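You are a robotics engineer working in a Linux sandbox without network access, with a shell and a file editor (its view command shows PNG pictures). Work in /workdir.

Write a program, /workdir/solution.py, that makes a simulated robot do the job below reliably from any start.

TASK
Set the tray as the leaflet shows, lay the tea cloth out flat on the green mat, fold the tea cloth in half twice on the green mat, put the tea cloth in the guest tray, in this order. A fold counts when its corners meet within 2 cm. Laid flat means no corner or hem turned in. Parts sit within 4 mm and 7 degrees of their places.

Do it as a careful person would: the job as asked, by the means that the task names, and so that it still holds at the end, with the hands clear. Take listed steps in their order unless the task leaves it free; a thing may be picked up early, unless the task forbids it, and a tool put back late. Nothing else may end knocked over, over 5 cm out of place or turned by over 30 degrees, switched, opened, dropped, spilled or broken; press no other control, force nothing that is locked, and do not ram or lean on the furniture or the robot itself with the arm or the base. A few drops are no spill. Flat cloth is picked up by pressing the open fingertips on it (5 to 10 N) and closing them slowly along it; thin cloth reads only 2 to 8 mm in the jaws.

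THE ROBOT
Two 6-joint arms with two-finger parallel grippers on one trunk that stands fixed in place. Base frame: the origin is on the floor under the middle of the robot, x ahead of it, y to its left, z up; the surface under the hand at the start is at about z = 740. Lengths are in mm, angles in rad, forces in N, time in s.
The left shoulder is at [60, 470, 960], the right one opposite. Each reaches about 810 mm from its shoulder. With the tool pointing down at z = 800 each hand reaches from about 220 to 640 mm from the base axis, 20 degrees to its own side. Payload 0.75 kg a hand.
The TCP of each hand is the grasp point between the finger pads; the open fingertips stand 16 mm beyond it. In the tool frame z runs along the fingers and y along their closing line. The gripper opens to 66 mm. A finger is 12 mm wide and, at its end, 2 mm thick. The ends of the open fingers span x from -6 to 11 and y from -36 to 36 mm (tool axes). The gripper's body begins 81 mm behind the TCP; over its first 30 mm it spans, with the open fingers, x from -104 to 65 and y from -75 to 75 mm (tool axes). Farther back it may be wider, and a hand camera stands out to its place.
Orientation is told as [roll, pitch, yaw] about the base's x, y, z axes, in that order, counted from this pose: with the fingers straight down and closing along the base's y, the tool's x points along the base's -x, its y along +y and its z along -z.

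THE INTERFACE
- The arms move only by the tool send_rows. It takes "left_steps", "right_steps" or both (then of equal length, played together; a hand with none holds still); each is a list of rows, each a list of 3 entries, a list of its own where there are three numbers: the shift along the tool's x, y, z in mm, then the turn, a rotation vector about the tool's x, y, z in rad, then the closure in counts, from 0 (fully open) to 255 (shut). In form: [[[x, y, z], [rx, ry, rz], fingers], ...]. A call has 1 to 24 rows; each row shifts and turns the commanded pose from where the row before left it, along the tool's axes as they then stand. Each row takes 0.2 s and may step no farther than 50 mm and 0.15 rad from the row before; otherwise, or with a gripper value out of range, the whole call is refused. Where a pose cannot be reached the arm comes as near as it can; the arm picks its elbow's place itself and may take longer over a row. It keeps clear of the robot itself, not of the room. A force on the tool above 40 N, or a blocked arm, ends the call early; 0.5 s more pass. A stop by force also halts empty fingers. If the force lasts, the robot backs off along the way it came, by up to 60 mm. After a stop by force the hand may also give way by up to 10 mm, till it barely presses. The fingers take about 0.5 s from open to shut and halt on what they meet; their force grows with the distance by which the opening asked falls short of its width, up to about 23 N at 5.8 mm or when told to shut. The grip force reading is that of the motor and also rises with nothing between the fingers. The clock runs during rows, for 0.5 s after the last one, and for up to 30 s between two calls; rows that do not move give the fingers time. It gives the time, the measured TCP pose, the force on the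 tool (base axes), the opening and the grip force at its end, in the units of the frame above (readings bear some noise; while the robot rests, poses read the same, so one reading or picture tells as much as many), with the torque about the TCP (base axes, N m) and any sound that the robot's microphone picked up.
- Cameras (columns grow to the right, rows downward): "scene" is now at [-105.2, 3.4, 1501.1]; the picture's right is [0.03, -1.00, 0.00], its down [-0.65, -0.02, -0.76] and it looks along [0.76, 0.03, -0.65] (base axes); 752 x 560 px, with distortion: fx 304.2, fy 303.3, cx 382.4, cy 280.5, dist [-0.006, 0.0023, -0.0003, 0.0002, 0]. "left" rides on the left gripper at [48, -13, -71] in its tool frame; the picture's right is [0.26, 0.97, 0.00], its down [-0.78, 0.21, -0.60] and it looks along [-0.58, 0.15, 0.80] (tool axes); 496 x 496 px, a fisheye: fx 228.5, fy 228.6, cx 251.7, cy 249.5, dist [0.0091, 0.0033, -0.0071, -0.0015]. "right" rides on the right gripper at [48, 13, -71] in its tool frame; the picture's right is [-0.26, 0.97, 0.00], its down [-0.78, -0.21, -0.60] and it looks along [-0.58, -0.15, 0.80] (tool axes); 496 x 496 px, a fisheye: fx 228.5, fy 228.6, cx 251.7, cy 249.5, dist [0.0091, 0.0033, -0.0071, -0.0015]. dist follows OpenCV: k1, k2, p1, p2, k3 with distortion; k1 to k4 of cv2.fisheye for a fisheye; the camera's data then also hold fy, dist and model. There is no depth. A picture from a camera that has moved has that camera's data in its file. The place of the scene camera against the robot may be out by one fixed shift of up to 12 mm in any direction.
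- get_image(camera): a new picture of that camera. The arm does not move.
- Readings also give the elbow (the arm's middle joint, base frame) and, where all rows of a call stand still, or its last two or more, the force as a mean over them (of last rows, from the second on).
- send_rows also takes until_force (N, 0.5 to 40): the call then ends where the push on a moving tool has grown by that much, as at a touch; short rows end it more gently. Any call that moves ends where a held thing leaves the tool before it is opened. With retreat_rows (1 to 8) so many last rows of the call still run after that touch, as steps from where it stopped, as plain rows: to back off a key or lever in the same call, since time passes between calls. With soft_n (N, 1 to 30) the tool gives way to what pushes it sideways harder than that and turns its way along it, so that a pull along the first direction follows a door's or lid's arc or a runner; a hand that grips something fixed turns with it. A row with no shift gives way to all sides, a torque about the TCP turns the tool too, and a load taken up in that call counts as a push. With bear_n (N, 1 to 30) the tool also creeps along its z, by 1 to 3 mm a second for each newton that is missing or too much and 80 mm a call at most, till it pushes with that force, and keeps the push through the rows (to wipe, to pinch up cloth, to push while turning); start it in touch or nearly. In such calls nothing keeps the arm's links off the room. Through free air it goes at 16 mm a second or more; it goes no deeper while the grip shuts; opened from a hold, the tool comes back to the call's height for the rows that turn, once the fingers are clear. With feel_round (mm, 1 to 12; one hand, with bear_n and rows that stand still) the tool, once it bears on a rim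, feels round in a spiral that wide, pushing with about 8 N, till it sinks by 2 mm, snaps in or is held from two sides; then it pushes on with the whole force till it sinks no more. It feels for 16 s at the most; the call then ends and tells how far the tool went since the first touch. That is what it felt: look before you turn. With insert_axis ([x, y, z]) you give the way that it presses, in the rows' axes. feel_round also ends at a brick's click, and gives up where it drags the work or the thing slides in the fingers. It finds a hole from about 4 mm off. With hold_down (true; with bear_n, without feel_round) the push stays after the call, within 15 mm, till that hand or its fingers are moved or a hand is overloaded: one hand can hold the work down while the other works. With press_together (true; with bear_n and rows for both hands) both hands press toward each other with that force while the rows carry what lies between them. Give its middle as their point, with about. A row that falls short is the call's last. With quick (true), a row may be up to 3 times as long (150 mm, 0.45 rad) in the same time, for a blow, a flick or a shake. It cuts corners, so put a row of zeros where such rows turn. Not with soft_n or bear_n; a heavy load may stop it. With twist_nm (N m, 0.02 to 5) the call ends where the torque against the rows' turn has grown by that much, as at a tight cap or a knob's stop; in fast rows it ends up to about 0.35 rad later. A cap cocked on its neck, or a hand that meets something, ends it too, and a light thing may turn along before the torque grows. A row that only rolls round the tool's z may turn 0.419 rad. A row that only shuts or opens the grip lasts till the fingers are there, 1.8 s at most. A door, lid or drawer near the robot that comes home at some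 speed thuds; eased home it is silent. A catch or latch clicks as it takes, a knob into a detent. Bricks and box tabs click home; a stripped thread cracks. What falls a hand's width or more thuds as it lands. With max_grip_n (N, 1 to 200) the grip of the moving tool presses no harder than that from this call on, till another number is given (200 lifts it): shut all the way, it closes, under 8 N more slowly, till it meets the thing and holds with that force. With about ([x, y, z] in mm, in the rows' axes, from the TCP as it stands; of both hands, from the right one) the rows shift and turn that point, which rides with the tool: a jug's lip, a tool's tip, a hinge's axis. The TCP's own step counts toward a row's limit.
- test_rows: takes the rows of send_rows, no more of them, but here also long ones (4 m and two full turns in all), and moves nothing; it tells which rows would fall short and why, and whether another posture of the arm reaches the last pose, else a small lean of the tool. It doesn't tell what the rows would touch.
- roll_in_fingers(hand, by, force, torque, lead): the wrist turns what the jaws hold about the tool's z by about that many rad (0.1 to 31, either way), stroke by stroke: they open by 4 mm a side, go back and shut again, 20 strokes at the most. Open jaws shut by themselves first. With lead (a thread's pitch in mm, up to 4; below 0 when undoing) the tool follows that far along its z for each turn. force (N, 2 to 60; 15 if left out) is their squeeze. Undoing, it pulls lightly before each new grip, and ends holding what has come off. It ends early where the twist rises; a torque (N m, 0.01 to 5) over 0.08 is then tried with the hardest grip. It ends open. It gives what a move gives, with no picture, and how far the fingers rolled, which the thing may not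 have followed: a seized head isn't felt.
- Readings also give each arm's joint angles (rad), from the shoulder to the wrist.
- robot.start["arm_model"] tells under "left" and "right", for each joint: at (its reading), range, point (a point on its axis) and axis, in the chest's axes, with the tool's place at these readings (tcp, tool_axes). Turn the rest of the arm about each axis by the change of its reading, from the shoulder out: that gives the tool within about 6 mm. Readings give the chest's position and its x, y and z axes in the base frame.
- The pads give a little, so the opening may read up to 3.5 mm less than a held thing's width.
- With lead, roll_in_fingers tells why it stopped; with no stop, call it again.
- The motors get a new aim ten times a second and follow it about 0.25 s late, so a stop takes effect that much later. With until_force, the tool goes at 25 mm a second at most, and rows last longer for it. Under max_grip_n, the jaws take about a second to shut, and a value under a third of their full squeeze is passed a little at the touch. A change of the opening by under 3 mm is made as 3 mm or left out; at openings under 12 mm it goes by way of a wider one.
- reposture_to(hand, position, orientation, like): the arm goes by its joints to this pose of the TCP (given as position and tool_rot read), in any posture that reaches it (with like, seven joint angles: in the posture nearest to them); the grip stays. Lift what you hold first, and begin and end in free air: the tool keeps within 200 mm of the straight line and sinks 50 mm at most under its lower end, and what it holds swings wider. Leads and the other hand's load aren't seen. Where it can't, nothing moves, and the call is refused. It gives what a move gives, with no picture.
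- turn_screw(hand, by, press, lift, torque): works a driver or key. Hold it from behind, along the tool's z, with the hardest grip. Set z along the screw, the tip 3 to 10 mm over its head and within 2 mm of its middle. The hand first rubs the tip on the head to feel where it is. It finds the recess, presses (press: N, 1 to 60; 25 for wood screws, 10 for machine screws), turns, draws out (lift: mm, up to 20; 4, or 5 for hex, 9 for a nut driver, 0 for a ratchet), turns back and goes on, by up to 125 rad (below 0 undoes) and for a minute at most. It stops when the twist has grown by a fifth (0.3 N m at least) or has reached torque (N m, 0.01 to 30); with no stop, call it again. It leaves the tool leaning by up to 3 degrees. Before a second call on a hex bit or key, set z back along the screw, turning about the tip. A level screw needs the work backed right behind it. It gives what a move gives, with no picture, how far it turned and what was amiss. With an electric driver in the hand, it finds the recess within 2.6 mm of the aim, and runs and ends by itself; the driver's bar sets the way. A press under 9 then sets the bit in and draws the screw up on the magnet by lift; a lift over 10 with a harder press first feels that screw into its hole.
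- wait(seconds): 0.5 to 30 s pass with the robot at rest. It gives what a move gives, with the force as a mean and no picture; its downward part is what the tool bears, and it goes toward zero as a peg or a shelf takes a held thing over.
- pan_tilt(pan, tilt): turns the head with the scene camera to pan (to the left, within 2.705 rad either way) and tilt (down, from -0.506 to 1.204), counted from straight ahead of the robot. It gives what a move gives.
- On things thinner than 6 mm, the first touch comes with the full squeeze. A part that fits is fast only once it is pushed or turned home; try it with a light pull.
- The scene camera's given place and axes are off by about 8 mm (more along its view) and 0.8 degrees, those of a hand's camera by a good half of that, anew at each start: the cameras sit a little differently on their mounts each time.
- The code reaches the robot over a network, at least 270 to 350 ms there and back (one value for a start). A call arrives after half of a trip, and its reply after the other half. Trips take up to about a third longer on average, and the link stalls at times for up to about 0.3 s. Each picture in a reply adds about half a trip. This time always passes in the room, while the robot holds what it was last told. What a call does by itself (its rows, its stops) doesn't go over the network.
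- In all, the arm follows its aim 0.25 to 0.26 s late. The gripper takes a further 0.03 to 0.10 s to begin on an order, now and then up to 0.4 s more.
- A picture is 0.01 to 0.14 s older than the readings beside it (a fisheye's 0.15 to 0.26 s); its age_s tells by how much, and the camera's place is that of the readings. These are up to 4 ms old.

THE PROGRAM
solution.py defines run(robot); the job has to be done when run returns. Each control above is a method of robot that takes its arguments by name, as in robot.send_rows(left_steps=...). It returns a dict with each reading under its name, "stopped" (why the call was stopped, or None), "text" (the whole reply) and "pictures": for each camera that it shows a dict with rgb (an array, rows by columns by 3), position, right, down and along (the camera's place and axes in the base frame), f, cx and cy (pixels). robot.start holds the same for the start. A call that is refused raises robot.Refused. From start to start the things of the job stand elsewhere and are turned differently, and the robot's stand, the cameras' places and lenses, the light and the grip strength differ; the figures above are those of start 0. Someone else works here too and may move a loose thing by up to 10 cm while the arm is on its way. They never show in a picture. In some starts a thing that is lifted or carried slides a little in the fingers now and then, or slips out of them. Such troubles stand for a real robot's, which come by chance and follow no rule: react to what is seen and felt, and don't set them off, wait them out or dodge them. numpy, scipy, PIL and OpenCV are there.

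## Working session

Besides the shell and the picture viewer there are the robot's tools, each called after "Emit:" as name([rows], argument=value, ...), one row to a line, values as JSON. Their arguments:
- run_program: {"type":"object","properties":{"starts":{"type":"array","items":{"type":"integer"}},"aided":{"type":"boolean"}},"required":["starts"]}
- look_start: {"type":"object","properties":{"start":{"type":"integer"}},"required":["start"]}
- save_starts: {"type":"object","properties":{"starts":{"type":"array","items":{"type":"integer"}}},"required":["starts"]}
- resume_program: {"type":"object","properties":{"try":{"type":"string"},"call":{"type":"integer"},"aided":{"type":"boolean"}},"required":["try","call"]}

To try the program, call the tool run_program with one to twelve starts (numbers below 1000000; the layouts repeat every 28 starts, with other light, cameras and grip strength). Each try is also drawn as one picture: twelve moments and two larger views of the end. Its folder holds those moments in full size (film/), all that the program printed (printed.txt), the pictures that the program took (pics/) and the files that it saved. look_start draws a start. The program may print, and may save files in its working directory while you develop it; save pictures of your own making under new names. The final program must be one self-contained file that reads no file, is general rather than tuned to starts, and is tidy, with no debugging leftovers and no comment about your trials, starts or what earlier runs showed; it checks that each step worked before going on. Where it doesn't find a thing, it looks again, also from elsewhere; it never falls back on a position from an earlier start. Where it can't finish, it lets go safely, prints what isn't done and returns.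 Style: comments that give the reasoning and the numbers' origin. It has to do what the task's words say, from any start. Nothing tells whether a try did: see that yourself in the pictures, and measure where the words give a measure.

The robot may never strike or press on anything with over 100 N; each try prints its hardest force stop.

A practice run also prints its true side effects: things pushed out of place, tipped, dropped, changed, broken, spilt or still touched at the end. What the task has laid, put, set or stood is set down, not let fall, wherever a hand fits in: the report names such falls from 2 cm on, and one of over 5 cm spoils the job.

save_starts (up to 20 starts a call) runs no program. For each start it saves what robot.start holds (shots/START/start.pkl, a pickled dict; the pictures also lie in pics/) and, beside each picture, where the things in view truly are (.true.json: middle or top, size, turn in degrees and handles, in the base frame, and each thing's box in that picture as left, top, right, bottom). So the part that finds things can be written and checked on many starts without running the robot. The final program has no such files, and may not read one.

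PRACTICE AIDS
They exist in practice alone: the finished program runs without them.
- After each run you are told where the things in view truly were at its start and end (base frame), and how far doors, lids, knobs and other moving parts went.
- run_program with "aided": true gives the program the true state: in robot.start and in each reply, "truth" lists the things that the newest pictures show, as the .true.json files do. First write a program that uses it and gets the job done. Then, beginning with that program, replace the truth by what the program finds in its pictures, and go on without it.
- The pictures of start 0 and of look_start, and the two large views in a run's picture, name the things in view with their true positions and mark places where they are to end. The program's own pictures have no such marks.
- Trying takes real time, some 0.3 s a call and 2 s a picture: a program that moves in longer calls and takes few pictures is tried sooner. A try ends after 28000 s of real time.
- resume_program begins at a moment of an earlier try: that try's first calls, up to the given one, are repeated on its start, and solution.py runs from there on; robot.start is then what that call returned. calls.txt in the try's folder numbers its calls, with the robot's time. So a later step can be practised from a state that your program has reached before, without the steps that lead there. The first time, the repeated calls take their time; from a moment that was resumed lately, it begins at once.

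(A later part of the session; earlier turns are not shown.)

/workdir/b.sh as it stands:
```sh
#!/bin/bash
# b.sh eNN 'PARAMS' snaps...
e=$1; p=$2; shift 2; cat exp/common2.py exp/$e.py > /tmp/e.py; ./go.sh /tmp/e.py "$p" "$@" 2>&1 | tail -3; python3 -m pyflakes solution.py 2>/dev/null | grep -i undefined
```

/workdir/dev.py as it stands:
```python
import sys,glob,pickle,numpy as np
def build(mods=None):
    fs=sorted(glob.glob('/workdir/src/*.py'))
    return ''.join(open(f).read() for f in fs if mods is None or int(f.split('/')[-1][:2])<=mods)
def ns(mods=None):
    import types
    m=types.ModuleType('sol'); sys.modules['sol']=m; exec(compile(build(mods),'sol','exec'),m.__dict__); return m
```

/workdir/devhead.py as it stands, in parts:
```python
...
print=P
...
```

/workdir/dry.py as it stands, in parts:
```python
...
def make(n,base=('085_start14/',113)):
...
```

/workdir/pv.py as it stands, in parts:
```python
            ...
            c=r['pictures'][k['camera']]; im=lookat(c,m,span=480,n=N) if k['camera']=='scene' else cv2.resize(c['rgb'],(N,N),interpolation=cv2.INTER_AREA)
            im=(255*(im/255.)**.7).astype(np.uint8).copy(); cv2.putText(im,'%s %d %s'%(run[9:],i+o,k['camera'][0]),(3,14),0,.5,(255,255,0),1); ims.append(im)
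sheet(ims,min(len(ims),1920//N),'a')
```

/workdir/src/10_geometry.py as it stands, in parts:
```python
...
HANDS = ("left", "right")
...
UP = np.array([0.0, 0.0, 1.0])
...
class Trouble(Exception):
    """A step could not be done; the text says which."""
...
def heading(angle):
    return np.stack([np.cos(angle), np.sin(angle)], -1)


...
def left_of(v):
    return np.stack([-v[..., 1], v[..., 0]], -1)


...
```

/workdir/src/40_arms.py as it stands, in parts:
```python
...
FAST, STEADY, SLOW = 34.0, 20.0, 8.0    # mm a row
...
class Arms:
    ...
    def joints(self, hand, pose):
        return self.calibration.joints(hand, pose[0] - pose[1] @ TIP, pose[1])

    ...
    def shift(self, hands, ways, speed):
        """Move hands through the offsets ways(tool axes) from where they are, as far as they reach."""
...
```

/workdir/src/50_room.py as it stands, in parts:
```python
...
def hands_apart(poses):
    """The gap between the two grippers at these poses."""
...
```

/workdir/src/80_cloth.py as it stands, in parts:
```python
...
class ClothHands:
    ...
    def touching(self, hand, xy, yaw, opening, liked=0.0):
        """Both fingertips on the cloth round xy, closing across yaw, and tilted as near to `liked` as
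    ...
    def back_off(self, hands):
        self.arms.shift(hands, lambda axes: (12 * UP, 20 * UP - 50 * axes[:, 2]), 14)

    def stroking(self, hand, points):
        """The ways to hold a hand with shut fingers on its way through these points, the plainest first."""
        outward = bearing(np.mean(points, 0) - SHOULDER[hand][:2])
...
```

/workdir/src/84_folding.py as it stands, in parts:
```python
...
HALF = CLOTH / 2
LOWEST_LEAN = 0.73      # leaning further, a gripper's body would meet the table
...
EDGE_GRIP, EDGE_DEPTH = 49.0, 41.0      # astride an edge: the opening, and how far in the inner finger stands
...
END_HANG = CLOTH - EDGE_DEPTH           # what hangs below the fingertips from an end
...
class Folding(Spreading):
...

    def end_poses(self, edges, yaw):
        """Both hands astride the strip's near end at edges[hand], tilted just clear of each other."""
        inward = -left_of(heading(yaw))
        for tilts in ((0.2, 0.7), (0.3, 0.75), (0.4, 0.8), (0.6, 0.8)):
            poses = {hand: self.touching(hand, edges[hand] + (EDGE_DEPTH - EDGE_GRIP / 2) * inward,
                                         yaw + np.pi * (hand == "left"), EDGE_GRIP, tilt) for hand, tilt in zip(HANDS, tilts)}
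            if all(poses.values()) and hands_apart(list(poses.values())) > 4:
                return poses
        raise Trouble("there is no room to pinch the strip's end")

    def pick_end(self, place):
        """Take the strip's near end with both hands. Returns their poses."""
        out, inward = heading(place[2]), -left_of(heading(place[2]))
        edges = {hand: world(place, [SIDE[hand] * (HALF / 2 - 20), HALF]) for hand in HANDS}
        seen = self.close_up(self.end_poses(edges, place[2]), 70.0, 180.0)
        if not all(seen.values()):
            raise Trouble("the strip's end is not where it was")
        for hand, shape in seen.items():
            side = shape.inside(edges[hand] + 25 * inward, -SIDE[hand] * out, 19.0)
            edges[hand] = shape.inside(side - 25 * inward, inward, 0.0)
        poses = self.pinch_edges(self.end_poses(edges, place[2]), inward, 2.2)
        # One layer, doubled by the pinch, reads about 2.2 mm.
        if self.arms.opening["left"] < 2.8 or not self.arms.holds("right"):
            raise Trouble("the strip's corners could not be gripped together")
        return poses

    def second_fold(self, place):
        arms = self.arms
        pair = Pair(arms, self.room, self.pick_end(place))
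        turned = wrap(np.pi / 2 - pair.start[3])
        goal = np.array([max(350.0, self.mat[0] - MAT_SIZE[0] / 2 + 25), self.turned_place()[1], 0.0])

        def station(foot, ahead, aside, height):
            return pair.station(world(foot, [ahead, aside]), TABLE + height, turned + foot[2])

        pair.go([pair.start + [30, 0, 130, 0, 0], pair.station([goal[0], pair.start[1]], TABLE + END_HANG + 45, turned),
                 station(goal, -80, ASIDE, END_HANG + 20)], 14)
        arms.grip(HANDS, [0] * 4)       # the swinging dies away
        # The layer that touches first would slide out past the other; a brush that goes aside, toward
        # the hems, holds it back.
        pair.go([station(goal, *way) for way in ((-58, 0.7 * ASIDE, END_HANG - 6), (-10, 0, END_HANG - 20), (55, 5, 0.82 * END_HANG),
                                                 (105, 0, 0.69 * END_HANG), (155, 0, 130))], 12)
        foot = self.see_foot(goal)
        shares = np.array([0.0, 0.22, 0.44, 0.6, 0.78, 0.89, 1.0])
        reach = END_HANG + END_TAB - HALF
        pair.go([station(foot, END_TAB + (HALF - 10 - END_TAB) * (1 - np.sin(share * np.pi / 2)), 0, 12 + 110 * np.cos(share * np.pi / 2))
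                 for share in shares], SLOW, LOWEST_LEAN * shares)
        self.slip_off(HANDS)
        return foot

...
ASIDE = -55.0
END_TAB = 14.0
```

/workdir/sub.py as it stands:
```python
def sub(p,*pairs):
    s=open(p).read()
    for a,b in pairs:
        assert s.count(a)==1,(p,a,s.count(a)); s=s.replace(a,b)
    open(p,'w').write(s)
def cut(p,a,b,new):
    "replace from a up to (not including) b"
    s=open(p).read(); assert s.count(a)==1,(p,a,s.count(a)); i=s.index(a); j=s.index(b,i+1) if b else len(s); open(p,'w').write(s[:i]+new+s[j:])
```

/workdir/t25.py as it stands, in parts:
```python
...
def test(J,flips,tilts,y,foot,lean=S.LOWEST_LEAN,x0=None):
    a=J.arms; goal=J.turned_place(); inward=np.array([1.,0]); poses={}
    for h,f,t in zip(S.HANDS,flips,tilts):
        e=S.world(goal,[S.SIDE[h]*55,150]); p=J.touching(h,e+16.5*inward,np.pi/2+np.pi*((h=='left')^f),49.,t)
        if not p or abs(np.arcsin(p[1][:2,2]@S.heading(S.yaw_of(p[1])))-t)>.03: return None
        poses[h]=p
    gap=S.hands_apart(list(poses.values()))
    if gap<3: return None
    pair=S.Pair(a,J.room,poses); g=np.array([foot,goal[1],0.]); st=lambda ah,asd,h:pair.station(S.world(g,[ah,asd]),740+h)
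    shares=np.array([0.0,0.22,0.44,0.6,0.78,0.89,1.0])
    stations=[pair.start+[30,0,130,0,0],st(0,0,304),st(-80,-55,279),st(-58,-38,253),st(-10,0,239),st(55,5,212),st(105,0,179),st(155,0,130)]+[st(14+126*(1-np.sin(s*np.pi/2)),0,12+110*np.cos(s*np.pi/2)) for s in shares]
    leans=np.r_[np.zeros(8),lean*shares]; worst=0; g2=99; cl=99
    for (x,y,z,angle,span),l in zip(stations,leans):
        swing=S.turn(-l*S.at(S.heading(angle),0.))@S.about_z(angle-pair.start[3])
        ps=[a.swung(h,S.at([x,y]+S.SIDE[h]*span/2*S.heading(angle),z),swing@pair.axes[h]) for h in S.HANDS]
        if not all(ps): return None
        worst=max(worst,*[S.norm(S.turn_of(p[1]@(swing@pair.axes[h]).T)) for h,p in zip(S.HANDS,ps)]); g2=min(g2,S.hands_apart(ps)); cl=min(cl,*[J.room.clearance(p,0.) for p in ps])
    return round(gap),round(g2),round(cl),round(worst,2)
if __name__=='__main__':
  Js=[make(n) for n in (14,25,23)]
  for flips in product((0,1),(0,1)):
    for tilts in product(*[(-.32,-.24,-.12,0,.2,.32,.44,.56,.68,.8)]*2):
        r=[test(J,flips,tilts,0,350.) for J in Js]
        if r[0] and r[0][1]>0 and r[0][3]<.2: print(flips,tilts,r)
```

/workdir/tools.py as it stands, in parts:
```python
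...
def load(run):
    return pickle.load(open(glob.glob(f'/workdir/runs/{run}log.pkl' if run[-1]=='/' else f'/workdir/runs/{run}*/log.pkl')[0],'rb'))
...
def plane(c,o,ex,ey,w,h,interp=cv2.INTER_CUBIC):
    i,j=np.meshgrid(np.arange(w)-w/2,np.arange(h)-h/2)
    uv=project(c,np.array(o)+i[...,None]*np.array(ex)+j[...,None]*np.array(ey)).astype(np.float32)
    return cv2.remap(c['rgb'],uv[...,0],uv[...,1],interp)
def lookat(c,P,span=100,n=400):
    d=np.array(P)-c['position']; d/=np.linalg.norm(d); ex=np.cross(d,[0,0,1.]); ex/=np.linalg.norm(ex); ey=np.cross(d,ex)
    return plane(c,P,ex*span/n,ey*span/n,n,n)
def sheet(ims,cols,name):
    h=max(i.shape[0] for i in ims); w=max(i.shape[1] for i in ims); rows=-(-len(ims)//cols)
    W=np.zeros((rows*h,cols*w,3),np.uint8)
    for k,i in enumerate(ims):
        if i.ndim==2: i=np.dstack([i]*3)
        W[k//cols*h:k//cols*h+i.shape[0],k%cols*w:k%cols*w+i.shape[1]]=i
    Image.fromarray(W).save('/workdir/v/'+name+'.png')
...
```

```bash
cd /workdir && python3 - <<'E'
from sub import *
cut('src/84_folding.py',"    def end_poses(self","    def pick_end",'''    def end_poses(self, edges, yaw):
        """Both hands astride the strip's near end at edges[hand]. Back to back and tilted, they just clear each other."""
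        inward = -left_of(heading(yaw))
        poses = {hand: self.touching(hand, edges[hand] + (EDGE_DEPTH - EDGE_GRIP / 2) * inward,
                                     yaw + np.pi * (hand == "right"), EDGE_GRIP, -0.28) for hand in HANDS}
        if not all(poses.values()) or hands_apart(list(poses.values())) < 3:
            raise Trouble("there is no room to pinch the strip's end")
        return poses

''')
sub('src/84_folding.py',("for share in shares], SLOW, LOWEST_LEAN * shares)","for share in shares], SLOW, END_LEAN * shares)"),("END_TAB = 14.0","END_TAB = 14.0\nEND_LEAN = 0.55"),("        reach = END_HANG + END_TAB - HALF\n",""))
sub('src/80_cloth.py',("""        self.arms.shift(hands, lambda axes: (12 * UP, 20 * UP - 50 * axes[:, 2]), 14)""","""        try:
            self.arms.shift(hands, lambda axes: (12 * UP, 20 * UP - 50 * axes[:, 2]), 14)
        except Crowded:
            self.arms.shift(hands, lambda axes: (25 * UP,), 14)"""))
E
python3 dry.py
```

```text
0 [465.  30.] (np.float64(-170.0), np.float64(218.0)) [403.  45.   0.] [460.   -15.     1.57] [('turn', [[347.0, -18.0], [538.0, -13.0]]), ('a wrist would have to spin round on the way', ['second_fold:2218', 'go:1587', 'move:667'])]
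1 [465. -70.] (np.float64(-270.0), np.float64(130.0)) [403. -32.   0.] [460.   -15.     1.57] [('turn', [[316.0, 13.0], [544.0, -78.0]]), ('a wrist would have to spin round on the way', ['second_fold:2218', 'go:1587', 'move:667'])]
2 [415.  80.] (np.float64(-120.0), np.float64(190.0)) [403.  35.   0.] [440.   -15.     1.57] [('turn', [[305.0, -37.0], [536.0, 6.0]]), ('a wrist would have to spin round on the way', ['second_fold:2218', 'go:1587', 'move:667'])]
3 [465. -70.] (np.float64(-270.0), np.float64(126.0)) [403. -36.   0.] [460.   -15.     1.57] [('turn', [[316.0, 12.0], [544.0, -80.0]]), ('a wrist would have to spin round on the way', ['second_fold:2218', 'go:1587', 'move:667'])]
4 [465. -70.] (np.float64(-270.0), np.float64(130.0)) [403. -32.   0.] [460.   -15.     1.57] [('turn', [[316.0, 18.0], [544.0, -73.0]]), ('a wrist would have to spin round on the way', ['second_fold:2218', 'go:1587', 'move:667'])]
5 [465. -70.] (np.float64(-270.0), np.float64(104.0)) [403. -58.   0.] [460.   -15.     1.57] [('turn', [[369.0, -37.0], [525.0, -23.0]]), ('a wrist would have to spin round on the way', ['second_fold:2218', 'go:1587', 'move:667'])]
6 [465.  30.] (np.float64(-170.0), np.float64(168.0)) [403.   6.   0.] [460.   -15.     1.57] [('turn', [[372.0, -18.0], [526.0, -25.0]]), ('a wrist would have to spin round on the way', ['second_fold:2218', 'go:1587', 'move:667'])]
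7 [515. -70.] (np.float64(-270.0), np.float64(130.0)) [418. -32.   0.] [460.   -15.     1.57] [('turn', [[323.0, 18.0], [549.0, -74.0]]), ('a wrist would have to spin round on the way', ['second_fold:2218', 'go:1587', 'move:667'])]
8 [465. -70.] (np.float64(-270.0), np.float64(56.0)) [ 403. -106.    0.] [460.   -59.     1.57] [('turn', [[334.0, -87.0], [557.0, -32.0]]), ('a wrist would have to spin round on the way', ['second_fold:2218', 'go:1587', 'move:667'])]
9 [465.  30.] (np.float64(-170.0), np.float64(224.0)) [403.  45.   0.] [460.   -15.     1.57] [('turn', [[347.0, -18.0], [538.0, -13.0]]), ('a wrist would have to spin round on the way', ['second_fold:2218', 'go:1587', 'move:667'])]
10 [465.  30.] (np.float64(-170.0), np.float64(176.0)) [403.  14.   0.] [460.   -15.     1.57] [('turn', [[372.0, -18.0], [526.0, -25.0]]), ('a wrist would have to spin round on the way', ['second_fold:2218', 'go:1587', 'move:667'])]
11 [465. -70.] (np.float64(-270.0), np.float64(116.0)) [403. -46.   0.] [460.   -15.     1.57] [('turn', [[367.0, -38.0], [525.0, -23.0]]), ('a wrist would have to spin round on the way', ['second_fold:2218', 'go:1587', 'move:667'])]
12 [465. -70.] (np.float64(-270.0), np.float64(98.0)) [403. -64.   0.] [460.   -17.     1.57] [('turn', [[325.0, -20.0], [554.0, -14.0]]), ('a wrist would have to spin round on the way', ['second_fold:2218', 'go:1587', 'move:667'])]
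13 [465. -70.] (np.float64(-270.0), np.float64(130.0)) [403. -32.   0.] [460.   -15.     1.57] [('turn', [[316.0, 13.0], [544.0, -78.0]]), ('a wrist would have to spin round on the way', ['second_fold:2218', 'go:1587', 'move:667'])]
14 [465. -70.] (np.float64(-270.0), np.float64(130.0)) [403. -32.   0.] [460.   -15.     1.57] [('turn', [[316.0, 18.0], [544.0, -73.0]]), ('a wrist would have to spin round on the way', ['second_fold:2218', 'go:1587', 'move:667'])]
15 [ 415. -120.] (np.float64(-320.0), np.float64(80.0)) [403. -82.   0.] [440.   -35.     1.57] [('turn', [[316.0, -71.0], [538.0, -10.0]]), ('a wrist would have to spin round on the way', ['second_fold:2218', 'go:1587', 'move:667'])]
16 [465.  30.] (np.float64(-170.0), np.float64(182.0)) [403.  20.   0.] [460.   -15.     1.57] [('turn', [[347.0, -18.0], [538.0, -13.0]]), ('a wrist would have to spin round on the way', ['second_fold:2218', 'go:1587', 'move:667'])]
17 [465. -20.] (np.float64(-220.0), np.float64(168.0)) [403.   6.   0.] [460.   -15.     1.57] [('turn', [[372.0, -18.0], [526.0, -25.0]]), ('a wrist would have to spin round on the way', ['second_fold:2218', 'go:1587', 'move:667'])]
18 [465.  30.] (np.float64(-170.0), np.float64(230.0)) [403.  45.   0.] [460.   -15.     1.57] [('turn', [[347.0, -18.0], [538.0, -13.0]]), ('a wrist would have to spin round on the way', ['second_fold:2218', 'go:1587', 'move:667'])]
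19 [465. -70.] (np.float64(-270.0), np.float64(82.0)) [403. -80.   0.] [460.   -33.     1.57] [('turn', [[325.0, -35.0], [556.0, -28.0]]), ('a wrist would have to spin round on the way', ['second_fold:2218', 'go:1587', 'move:667'])]
20 [465. -70.] (np.float64(-270.0), np.float64(130.0)) [403. -32.   0.] [460.   -15.     1.57] [('turn', [[316.0, 18.0], [544.0, -73.0]]), ('a wrist would have to spin round on the way', ['second_fold:2218', 'go:1587', 'move:667'])]
21 [465. -70.] (np.float64(-270.0), np.float64(130.0)) [403. -32.   0.] [460.   -15.     1.57] [('turn', [[316.0, 13.0], [544.0, -78.0]]), ('a wrist would have to spin round on the way', ['second_fold:2218', 'go:1587', 'move:667'])]
22 [465.  30.] (np.float64(-170.0), np.float64(230.0)) [403.  45.   0.] [460.   -15.     1.57] [('turn', [[347.0, -18.0], [538.0, -13.0]]), ('a wrist would have to spin round on the way', ['second_fold:2218', 'go:1587', 'move:667'])]
23 [ 415. -170.] (np.float64(-370.0), np.float64(-24.0)) [ 403. -186.    0.] [ 440.   -139.      1.57] [('turn', [[307.0, -151.0], [552.0, -101.0]]), ("the hands can't reach where the cloth has to go", ['second_fold:2218', 'go:1586'])]
24 [465. -70.] (np.float64(-270.0), np.float64(68.0)) [403. -94.   0.] [460.   -47.     1.57] [('turn', [[343.0, -91.0], [582.0, -5.0]]), ('a wrist would have to spin round on the way', ['second_fold:2218', 'go:1587', 'move:667'])]
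25 [ 415. -120.] (np.float64(-320.0), np.float64(54.0)) [ 403. -108.    0.] [440.   -61.     1.57] [('turn', [[313.0, -92.0], [542.0, -32.0]]), ("the hands can't reach where the cloth has to go", ['second_fold:2218', 'go:1586'])]
26 [465. -70.] (np.float64(-270.0), np.float64(130.0)) [403. -32.   0.] [460.   -15.     1.57] [('turn', [[316.0, 13.0], [544.0, -78.0]]), ('a wrist would have to spin round on the way', ['second_fold:2218', 'go:1587', 'move:667'])]
27 [465. -70.] (np.float64(-270.0), np.float64(118.0)) [403. -44.   0.] [460.   -15.     1.57] [('turn', [[365.0, -38.0], [525.0, -23.0]]), ('a wrist would have to spin round on the way', ['second_fold:2218', 'go:1587', 'move:667'])]
```

```bash
cd /workdir && python3 - <<'E'
s=open('t25.py').read()
s=s.replace("worst=0; g2=99; cl=99","worst=0; g2=99; cl=99; Q=[[a.joints(h,poses[h]) for h in S.HANDS]]")
s=s.replace("        worst=max(","        Q.append([a.joints(h,p) for h,p in zip(S.HANDS,ps)])\n        worst=max(")
s=s.replace("    return round(gap),round(g2),round(cl),round(worst,2)","    Q=np.array(Q)\n    if abs(np.diff(Q,axis=0)).max()>2: return None\n    return round(gap),round(g2),round(cl),round(float(worst),2),round(float(abs(Q[...,5]).max()),2),round(float(Q[...,4].min()),2)")
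s=s[:s.index("if __name__")]+'''if __name__=='__main__':
  Js=[make(n) for n in (14,25,23)]
  for lean in (.55,.4,.25):
   print('lean',lean)
   for flips in product((0,1),(0,1)):
    for tilts in product(*[(-.32,-.24,-.12,0,.2,.32,.44,.56,.68,.8)]*2):
        r=[test(J,flips,tilts,0,350.,lean) for J in Js]
        if r[0] and r[0][1]>0 and r[0][3]<.2: print(flips,tilts,r)
'''
open('t25.py','w').write(s)
E
python3 t25.py
```

```text
lean 0.55
lean 0.4
(0, 1) (0.44, -0.32) [(24, 3, 47, 0.12, 2.79, 0.29), (24, 8, 12, 0.12, 2.74, 0.29), (24, 11, 6, 0.33, 2.35, 0.29)]
(1, 1) (-0.32, -0.32) [(26, 9, 50, 0.12, 2.79, 0.32), (26, 9, 23, 0.12, 2.81, 0.29), (26, 8, 19, 0.39, 2.81, 0.29)]
(1, 1) (-0.32, -0.24) [(20, 1, 50, 0.15, 2.83, 0.35), (20, 3, 23, 0.12, 2.83, 0.35), (20, 5, 19, 0.39, 2.81, 0.29)]
(1, 1) (-0.24, -0.32) [(20, 1, 53, 0.15, 2.8, 0.32), (20, 1, 27, 0.18, 2.8, 0.29), (20, -1, 26, 0.45, 2.81, 0.29)]
lean 0.25
(0, 0) (0.2, 0.8) [(10, 5, 13, 0.09, 2.8, 0.46), (10, -2, 18, 0.21, 2.73, 0.48), (10, -4, 20, 0.51, 2.79, 0.58)]
(0, 0) (0.32, 0.68) [(6, 6, 21, 0.0, 2.68, 0.32), (6, 2, 22, 0.15, 2.71, 0.37), (6, -1, 22, 0.42, 2.79, 0.47)]
(0, 0) (0.32, 0.8) [(26, 22, 13, 0.03, 2.8, 0.4), (26, 14, 18, 0.15, 2.73, 0.48), (26, 12, 20, 0.42, 2.79, 0.58)]
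(0, 0) (0.44, 0.68) [(21, 18, 21, 0.03, 2.68, 0.3), (21, 17, 12, 0.06, 2.71, 0.34), (21, 14, 12, 0.33, 2.79, 0.47)]
(0, 0) (0.44, 0.8) [(40, 33, 13, 0.03, 2.8, 0.3), (40, 28, 12, 0.09, 2.73, 0.34), (40, 26, 12, 0.33, 2.79, 0.54)]
(0, 0) (0.56, 0.68) [(37, 27, 21, 0.09, 2.68, 0.29), None, None]
(0, 0) (0.56, 0.8) [(57, 42, 13, 0.09, 2.81, 0.29), None, None]
(0, 0) (0.68, 0.32) [(6, 6, 18, 0.03, 2.66, 0.29), None, None]
(0, 0) (0.68, 0.44) [(21, 18, 18, 0.06, 2.67, 0.29), None, None]
(0, 0) (0.68, 0.56) [(37, 28, 18, 0.12, 2.67, 0.29), None, None]
(0, 0) (0.68, 0.68) [(56, 56, 18, 0.03, 2.68, 0.29), None, None]
(0, 0) (0.68, 0.8) [(76, 76, 13, 0.03, 2.81, 0.29), None, None]
(0, 0) (0.8, 0.2) [(10, 9, 10, 0.0, 2.8, 0.42), None, None]
(0, 0) (0.8, 0.32) [(26, 25, 10, 0.0, 2.81, 0.33), None, None]
(0, 0) (0.8, 0.44) [(40, 34, 10, 0.06, 2.81, 0.3), None, None]
(0, 0) (0.8, 0.56) [(57, 44, 10, 0.12, 2.81, 0.3), None, None]
(0, 0) (0.8, 0.68) [(76, 76, 10, 0.0, 2.81, 0.33), None, None]
(0, 0) (0.8, 0.8) [(96, 92, 10, 0.03, 2.81, 0.42), None, None]
(0, 1) (0.32, -0.32) [(4, 3, 52, 0.0, 2.47, 0.32), (4, 0, 22, 0.15, 2.37, 0.32), (4, -2, 22, 0.42, 2.18, 0.29)]
(0, 1) (0.44, -0.32) [(24, 19, 45, 0.03, 2.47, 0.31), (24, 18, 12, 0.06, 2.37, 0.32), (24, 14, 12, 0.33, 2.18, 0.29)]
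(0, 1) (0.44, -0.24) [(17, 11, 45, 0.03, 2.63, 0.31), (17, 15, 12, 0.06, 2.54, 0.34), (17, 12, 12, 0.33, 2.26, 0.3)]
(0, 1) (0.44, -0.12) [(15, 9, 45, 0.03, 2.75, 0.31), (15, 12, 12, 0.06, 2.72, 0.34), (15, 12, 12, 0.33, 2.61, 0.35)]
(0, 1) (0.56, -0.32) [(44, 30, 40, 0.09, 2.47, 0.29), None, None]
(0, 1) (0.56, -0.24) [(35, 21, 40, 0.09, 2.63, 0.29), None, None]
(0, 1) (0.56, -0.12) [(29, 16, 40, 0.09, 2.75, 0.29), None, None]
(0, 1) (0.56, 0) [(21, 6, 43, 0.12, 2.82, 0.32), None, None]
(0, 1) (0.68, -0.32) [(63, 62, 18, 0.03, 2.66, 0.29), None, None]
(0, 1) (0.68, -0.24) [(54, 53, 18, 0.03, 2.66, 0.29), None, None]
(0, 1) (0.68, -0.12) [(44, 42, 18, 0.03, 2.75, 0.29), None, None]
(0, 1) (0.68, 0) [(41, 38, 18, 0.09, 2.82, 0.29), None, None]
(0, 1) (0.8, -0.32) [(83, 82, 10, 0.0, 2.8, 0.32), None, None]
(0, 1) (0.8, -0.24) [(73, 72, 10, 0.0, 2.8, 0.42), None, None]
(0, 1) (0.8, -0.12) [(61, 59, 10, 0.0, 2.81, 0.42), None, None]
(0, 1) (0.8, 0) [(56, 53, 10, 0.09, 2.82, 0.42), None, None]
(1, 0) (-0.32, 0.32) [(4, 3, 40, 0.0, 2.67, 0.34), (4, -1, 19, 0.12, 2.72, 0.3), (4, -4, 18, 0.39, 2.76, 0.3)]
(1, 0) (-0.32, 0.44) [(24, 15, 40, 0.06, 2.67, 0.3), (24, 7, 19, 0.12, 2.72, 0.33), (24, 6, 18, 0.39, 2.76, 0.3)]
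(1, 0) (-0.32, 0.56) [(44, 26, 40, 0.12, 2.67, 0.3), (44, 23, 19, 0.15, 2.72, 0.3), (44, 39, 18, 0.39, 2.76, 0.33)]
(1, 0) (-0.32, 0.68) [(63, 62, 21, 0.0, 2.68, 0.32), (63, 59, 19, 0.12, 2.72, 0.37), (63, 55, 18, 0.39, 2.79, 0.47)]
(1, 0) (-0.32, 0.8) [(83, 78, 13, 0.03, 2.8, 0.39), (83, 71, 18, 0.12, 2.73, 0.48), (83, 69, 18, 0.39, 2.79, 0.58)]
(1, 0) (-0.24, 0.44) [(17, 8, 47, 0.06, 2.7, 0.3), (17, 2, 23, 0.18, 2.75, 0.33), (17, 0, 22, 0.45, 2.77, 0.3)]
(1, 0) (-0.24, 0.56) [(35, 18, 43, 0.12, 2.7, 0.3), (35, 14, 23, 0.18, 2.75, 0.3), (35, 30, 22, 0.45, 2.77, 0.33)]
(1, 0) (-0.24, 0.68) [(54, 53, 21, 0.03, 2.7, 0.32), (54, 49, 22, 0.18, 2.75, 0.37), (54, 46, 21, 0.45, 2.79, 0.47)]
(1, 0) (-0.24, 0.8) [(73, 68, 13, 0.03, 2.8, 0.46), (73, 61, 18, 0.18, 2.75, 0.48), (73, 58, 20, 0.45, 2.79, 0.58)]
(1, 0) (-0.12, 0.44) [(15, 6, 47, 0.12, 2.74, 0.3), (15, 1, 28, 0.27, 2.76, 0.33), None]
(1, 0) (-0.12, 0.56) [(29, 13, 43, 0.12, 2.74, 0.3), (29, 11, 28, 0.27, 2.76, 0.3), None]
(1, 0) (-0.12, 0.68) [(44, 42, 21, 0.12, 2.74, 0.33), (44, 38, 24, 0.24, 2.76, 0.37), None]
(1, 0) (-0.12, 0.8) [(61, 56, 13, 0.12, 2.8, 0.46), (61, 49, 18, 0.24, 2.76, 0.48), None]
(1, 0) (0, 0.56) [(21, 6, 43, 0.18, 2.8, 0.3), (21, 3, 32, 0.33, 2.8, 0.3), None]
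(1, 0) (0, 0.68) [(41, 38, 21, 0.18, 2.8, 0.33), (41, 35, 24, 0.33, 2.8, 0.38), None]
(1, 0) (0, 0.8) [(56, 50, 13, 0.18, 2.81, 0.46), (56, 44, 18, 0.33, 2.8, 0.49), None]
(1, 1) (-0.32, -0.32) [(26, 26, 40, 0.0, 2.67, 0.32), (26, 22, 20, 0.12, 2.73, 0.32), (26, 20, 19, 0.39, 2.76, 0.29)]
(1, 1) (-0.32, -0.24) [(20, 20, 40, 0.0, 2.67, 0.39), (20, 20, 20, 0.12, 2.73, 0.34), (20, 17, 19, 0.39, 2.76, 0.3)]
(1, 1) (-0.32, -0.12) [(12, 12, 40, 0.0, 2.75, 0.39), (12, 12, 19, 0.12, 2.72, 0.49), (12, 12, 18, 0.39, 2.76, 0.35)]
(1, 1) (-0.32, 0) [(6, 6, 40, 0.09, 2.82, 0.38), (6, 6, 17, 0.12, 2.8, 0.49), (6, 6, 16, 0.39, 2.76, 0.51)]
(1, 1) (-0.24, -0.32) [(20, 20, 51, 0.03, 2.7, 0.32), (20, 15, 23, 0.18, 2.75, 0.32), (20, 12, 22, 0.45, 2.77, 0.29)]
(1, 1) (-0.24, -0.24) [(12, 12, 51, 0.03, 2.7, 0.43), (12, 12, 23, 0.18, 2.75, 0.34), (12, 9, 22, 0.45, 2.77, 0.3)]
(1, 1) (-0.24, -0.12) [(4, 4, 51, 0.03, 2.75, 0.5), (4, 4, 23, 0.18, 2.75, 0.5), (4, 4, 22, 0.45, 2.77, 0.35)]
(1, 1) (-0.12, -0.32) [(12, 12, 54, 0.12, 2.74, 0.32), (12, 7, 28, 0.27, 2.76, 0.32), None]
(1, 1) (-0.12, -0.24) [(4, 4, 59, 0.12, 2.74, 0.43), (4, 4, 28, 0.27, 2.76, 0.34), None]
(1, 1) (0, -0.32) [(6, 6, 54, 0.18, 2.8, 0.32), (6, 2, 32, 0.33, 2.8, 0.32), None]
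```

```bash
cd /workdir && python3 - <<'E'
from sub import *
sub('src/84_folding.py',("EDGE_GRIP, -0.28) for","EDGE_GRIP, -0.32) for"),("END_LEAN = 0.55","END_LEAN = 0.28"))
E
python3 dry.py | cut -c1-250 | grep -v "'fold2'"; ./b.sh e64 'LIMIT=900' 085_start14:113 085_start9:131 085_start18:161 085_start21:146 085_start26:146
```

```text
(no output)
```

Emit:
resume_program(try="085_start14", call=113, aided=true)

```text
start 14: the program ran to its end; ended at 385 s after 45 calls; force stops 0; side effects: none; picture: runs/089_start14/film.png
truly, at the start (base frame, mm): drip bowl middle [545.0, 394.0, 755.0], turned 175.0 degrees; tea mug middle [604.0, 204.0, 777.0], turned -75.0 degrees; tea infuser middle [726.0, 281.0, 764.0], turned 142.0 degrees; mug lid middle [609.0, 306.0, 754.0], turned -152.0 degrees; tea cloth middle [392.0, 307.0, 760.0], its own corners [[312.0, 383.0, 750.0], [327.0, 214.0, 749.0], [462.0, 222.0, 745.0], [467.0, 399.0, 745.0]], 32% lying open; green mat top [465.0, -70.0, 740.0], turned -90.0 degrees; tray top [413.0, -400.0, 746.0], turned -90.0 degrees; bamboo basket middle [394.0, 307.0, 755.0], turned -87.0 degrees
truly, at the end (base frame, mm): drip bowl middle [545.0, 394.0, 755.0], turned 175.0 degrees; tea mug middle [604.0, 204.0, 777.0], turned -75.0 degrees; tea infuser middle [726.0, 281.0, 764.0], turned 142.0 degrees; mug lid middle [609.0, 306.0, 754.0], turned -152.0 degrees; tea cloth middle [386.0, -26.0, 748.0], its own corners [[308.0, 31.0, 752.0], [316.0, 42.0, 741.0], [324.0, 50.0, 741.0], [302.0, 20.0, 752.0]], 26% lying open; green mat top [465.0, -70.0, 740.0], turned -90.0 degrees; tray top [413.0, -400.0, 746.0], turned -90.0 degrees; guest tray middle [460.0, -400.0, 748.0], turned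 180.0 degrees; bamboo basket middle [394.0, 307.0, 755.0], turned -87.0 degrees
```

```bash
cd /workdir && cat runs/089*/out.txt
```

```text
[113] RESUME 085_start14:113
[115] SURVEY in t 270 area 0.48 box 156 310 0.52 756.00 [[473, 127, 744], [475, -173, 741], [474, -176, 746], [468, 124, 745]] [300, 300, 6, 3, 303, 297]
[115] SNAP
[115] strip [402.5 -28.4   0. ] (array([148.3, 150.8]), array([300.8, 303.5]))
[115] goal [460.  -15.    1.6]
[115] > turn_strip
[120] > stroke {'left': ([361.0, 89.0], [-46.0, -66.0]), 'right': ([444.0, -146.0], [112.0, 82.0])}
[122] SURVEY stroke t 293 area 0.48 box 308 154 0.52 756.00 [[370, 133, 745], [598, -58, 741], [599, -61, 744], [366, 127, 746]] [297, 299, 7, 3, 300, 297]
[122] SNAP
[122] strip [439.8 -20.5   0.9] (array([151.1, 149.2]), array([298.7, 302.3]))
[122] goal [460.  -15.    1.6]
[122] > turn_strip
[128] > stroke {'left': ([374.0, 10.0], [13.0, -45.0]), 'right': ([506.0, -51.0], [27.0, 56.0])}
[131] SURVEY stroke t 318 area 0.48 box 301 155 0.51 757.00 [[317, 63, 744], [613, 50, 741], [615, 49, 744], [318, 55, 745]] [296, 297, 8, 2, 298, 295]
[131] SNAP
[131] strip [463.5 -16.4   1.5] (array([152.1, 152.3]), array([292.6, 300.5]))
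[131] goal [460.  -15.    1.6]
[131] > second_fold
[135] edge aim [('l', [[-18.0, 15.0], [-26.0, 17.0]]), ('r', [[114.0, -16.0], [121.0, -18.0]])]
[137] press ('l', 'x -0.7 y -0.7 z 1.9 roll -3.0 tilt 19 F 11 up -2') ('r', 'x 2.4 y -1.5 z 2.3 roll 2.1 tilt 19 F 10 up -2')
[141] pinched tips [[349, 31, 759], [346, -62, 762]] w [2.9, 3.4] C [[349, 44, 784], [604, 55, 741], [606, 54, 744], [352, 41, 790]] [255, 254, 4, 2] 790.00
[141] in hand [[-5.0, 1.0, -27.0], [0.0, -3.0, -32.0]]
[149] foot goal [350. -15.   0.] seen [323.2 -27.2   0.1] 0.07 true [[501, 44, 896], [309, 40, 741], [316, 49, 742], [505, 41, 902]] [192, 189, 5, 11]
[152] down tips [[336, 22, 752], [341, -74, 751]] w [2.9, 3.4] C [[329, 32, 775], [317, 42, 741], [324, 50, 741], [331, 28, 782]] [16, 23, 4, 11] 784.00
[158] SURVEY second_fold t 384 area 0.26 box 159 164 0.26 786.00 [[308, 31, 752], [316, 42, 741], [324, 50, 741], [302, 20, 752]] [14, 37, 13, 11, 25, 26]
[158] SNAP
[158] real 234.92
```

```bash
cd /workdir && cat t14.py; python3 - <<'E'
from tools import *
L=load('089_start14/')
print([(i,k['camera'],k.get('survey')) for i,(n,k,r) in enumerate(L) if n=='get_image'])
E
```

```text
import sys; from tools import *
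import dev
S=dev.ns(); ims=[]
for spec in sys.argv[1:]:
    run,idx=spec.split(':'); run+='/'
    L=load(run); 
    for i in map(int,idx.split(',')):
        n,k,r=L[i]; c=r['pictures'][k['camera']]
        im=cv2.resize(c['rgb'][60:400,80:420],(480,480),interpolation=cv2.INTER_CUBIC); im=(255*(im/255.)**.7).astype(np.uint8).copy(); cv2.putText(im,'%s %d'%(run,i),(3,14),0,.5,(255,255,0),1); ims.append(im)
sheet(ims,4,'a')
[(2, 'scene', 'in'), (9, 'scene', 'stroke'), (18, 'scene', 'stroke'), (21, 'left', None), (22, 'right', None), (28, 'scene', 'pinched'), (29, 'left', 'edge'), (30, 'right', 'edge'), (36, 'scene', 'foot'), (39, 'scene', 'down'), (45, 'scene', 'second')]
```

View /workdir/runs/089_start14/film.png

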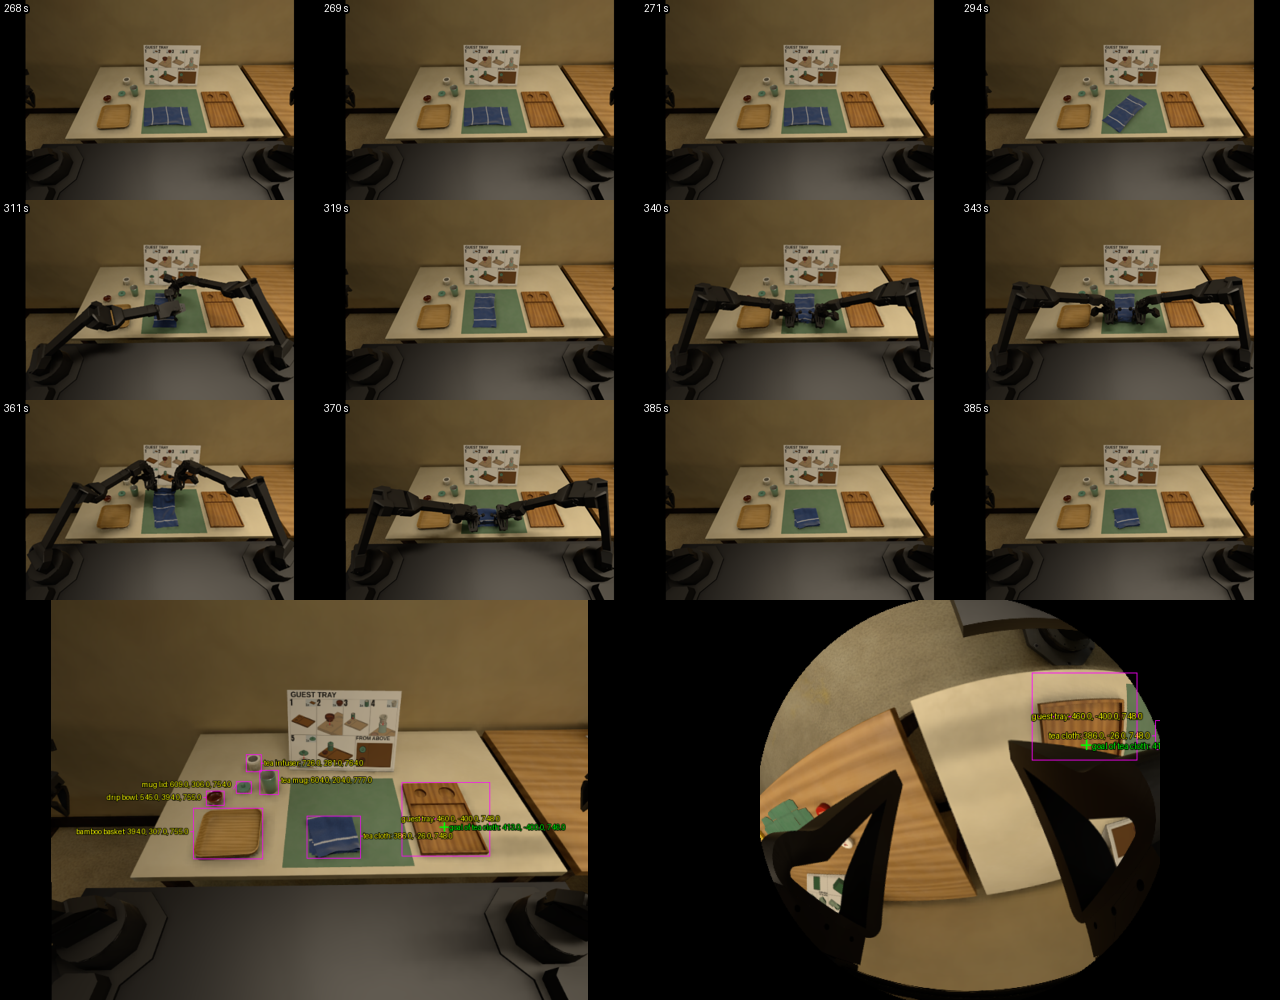

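```bash
cd /workdir && cat > t26.py <<'E'
"t26.py run_dir:i,j ... : hand pictures as they are, scene pictures zoomed on the cloth"
import sys; from tools import *
ims=[]
for spec in sys.argv[1:]:
    run,idx=spec.split(':'); run+='/'; L=load(run)
    idx=[i for i,(n,k,r) in enumerate(L) if n=='get_image' and k.get('survey','')[:4] in idx.split(',')] if not idx[0].isdigit() else map(int,idx.split(','))
    for i in idx:
        n,k,r=L[i]; c=r['pictures'][k['camera']]
        if k['camera']=='scene':
            t=[t for t in r['truth'] if t['name']=='tea cloth'][0]; m=np.array(t['centre'],float); im=lookat(c,m,330,400)
        else: im=cv2.resize(c['rgb'][40:420,60:440],(400,400),interpolation=cv2.INTER_CUBIC)
        im=(255*(im/255.)**.65).astype(np.uint8).copy(); cv2.putText(im,'%s %d %s'%(run,i,k.get('survey','')),(3,14),0,.5,(255,255,0),1); ims.append(im)
sheet(ims,4,'a')
E
python3 t26.py 089_start14:18,21,22,28,29,30,36,45
```

```text
(no output)
```

View /workdir/v/a.png

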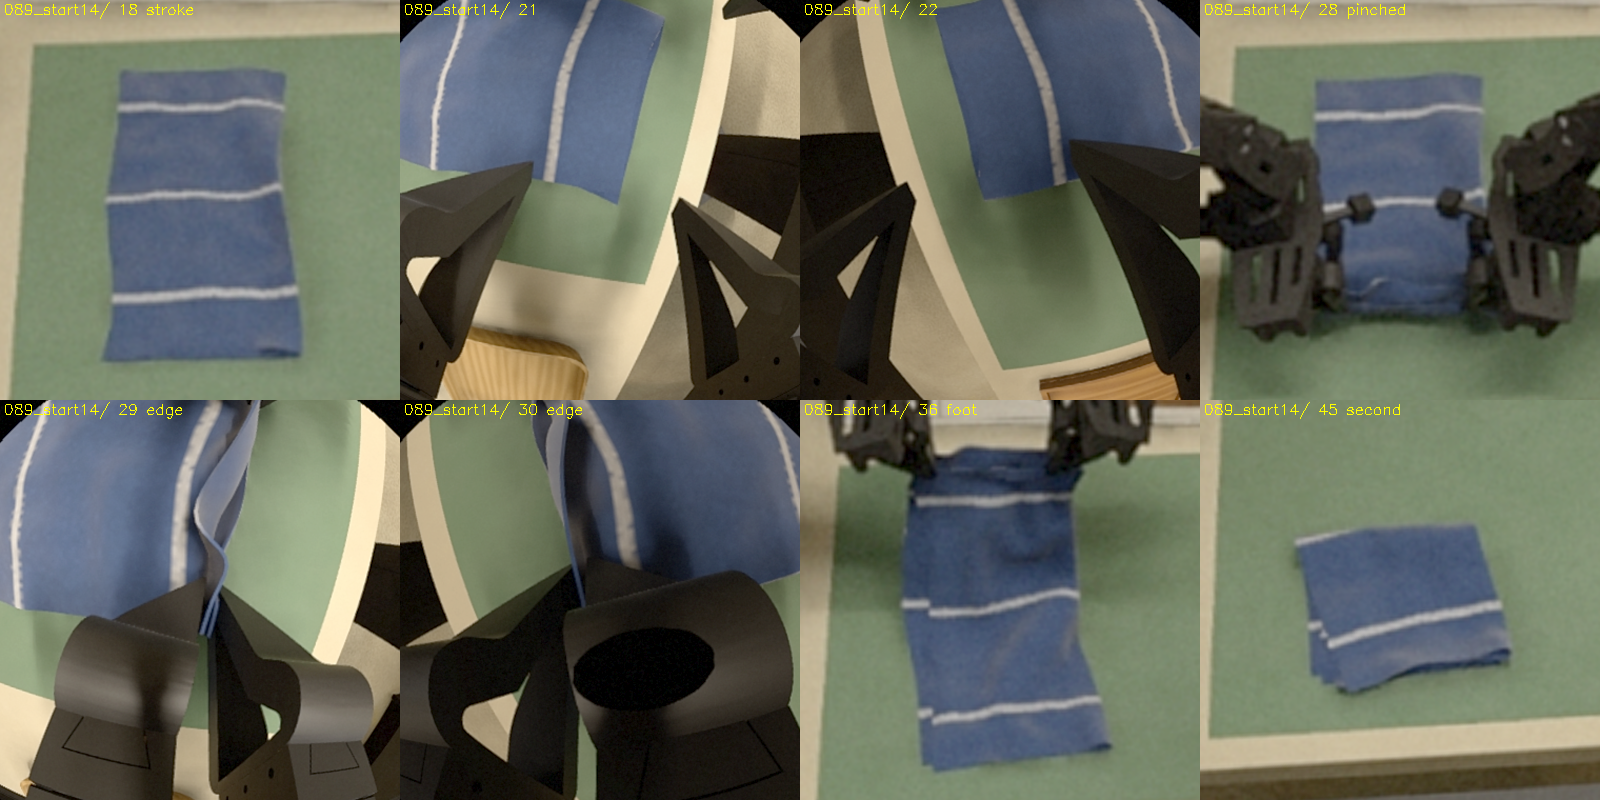

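```bash
cd /workdir && python3 - <<'E'
from tools import *
L=load('089_start14/'); ims=[]
for i in (29,30):
    c=L[i][2]['pictures'][L[i][1]['camera']]; im=cv2.resize(c['rgb'][20:300,150:350],None,fx=3,fy=3,interpolation=cv2.INTER_CUBIC); ims.append((255*(im/255.)**.55).astype(np.uint8))
c=L[45][2]['pictures']['scene']; im=plane(c,(386,-26,744),(0,-.35,0),(-.35,0,0),600,840); ims.append((255*(im/255.)**.6).astype(np.uint8))
sheet(ims,3,'a')
E
```

```text
(no output)
```

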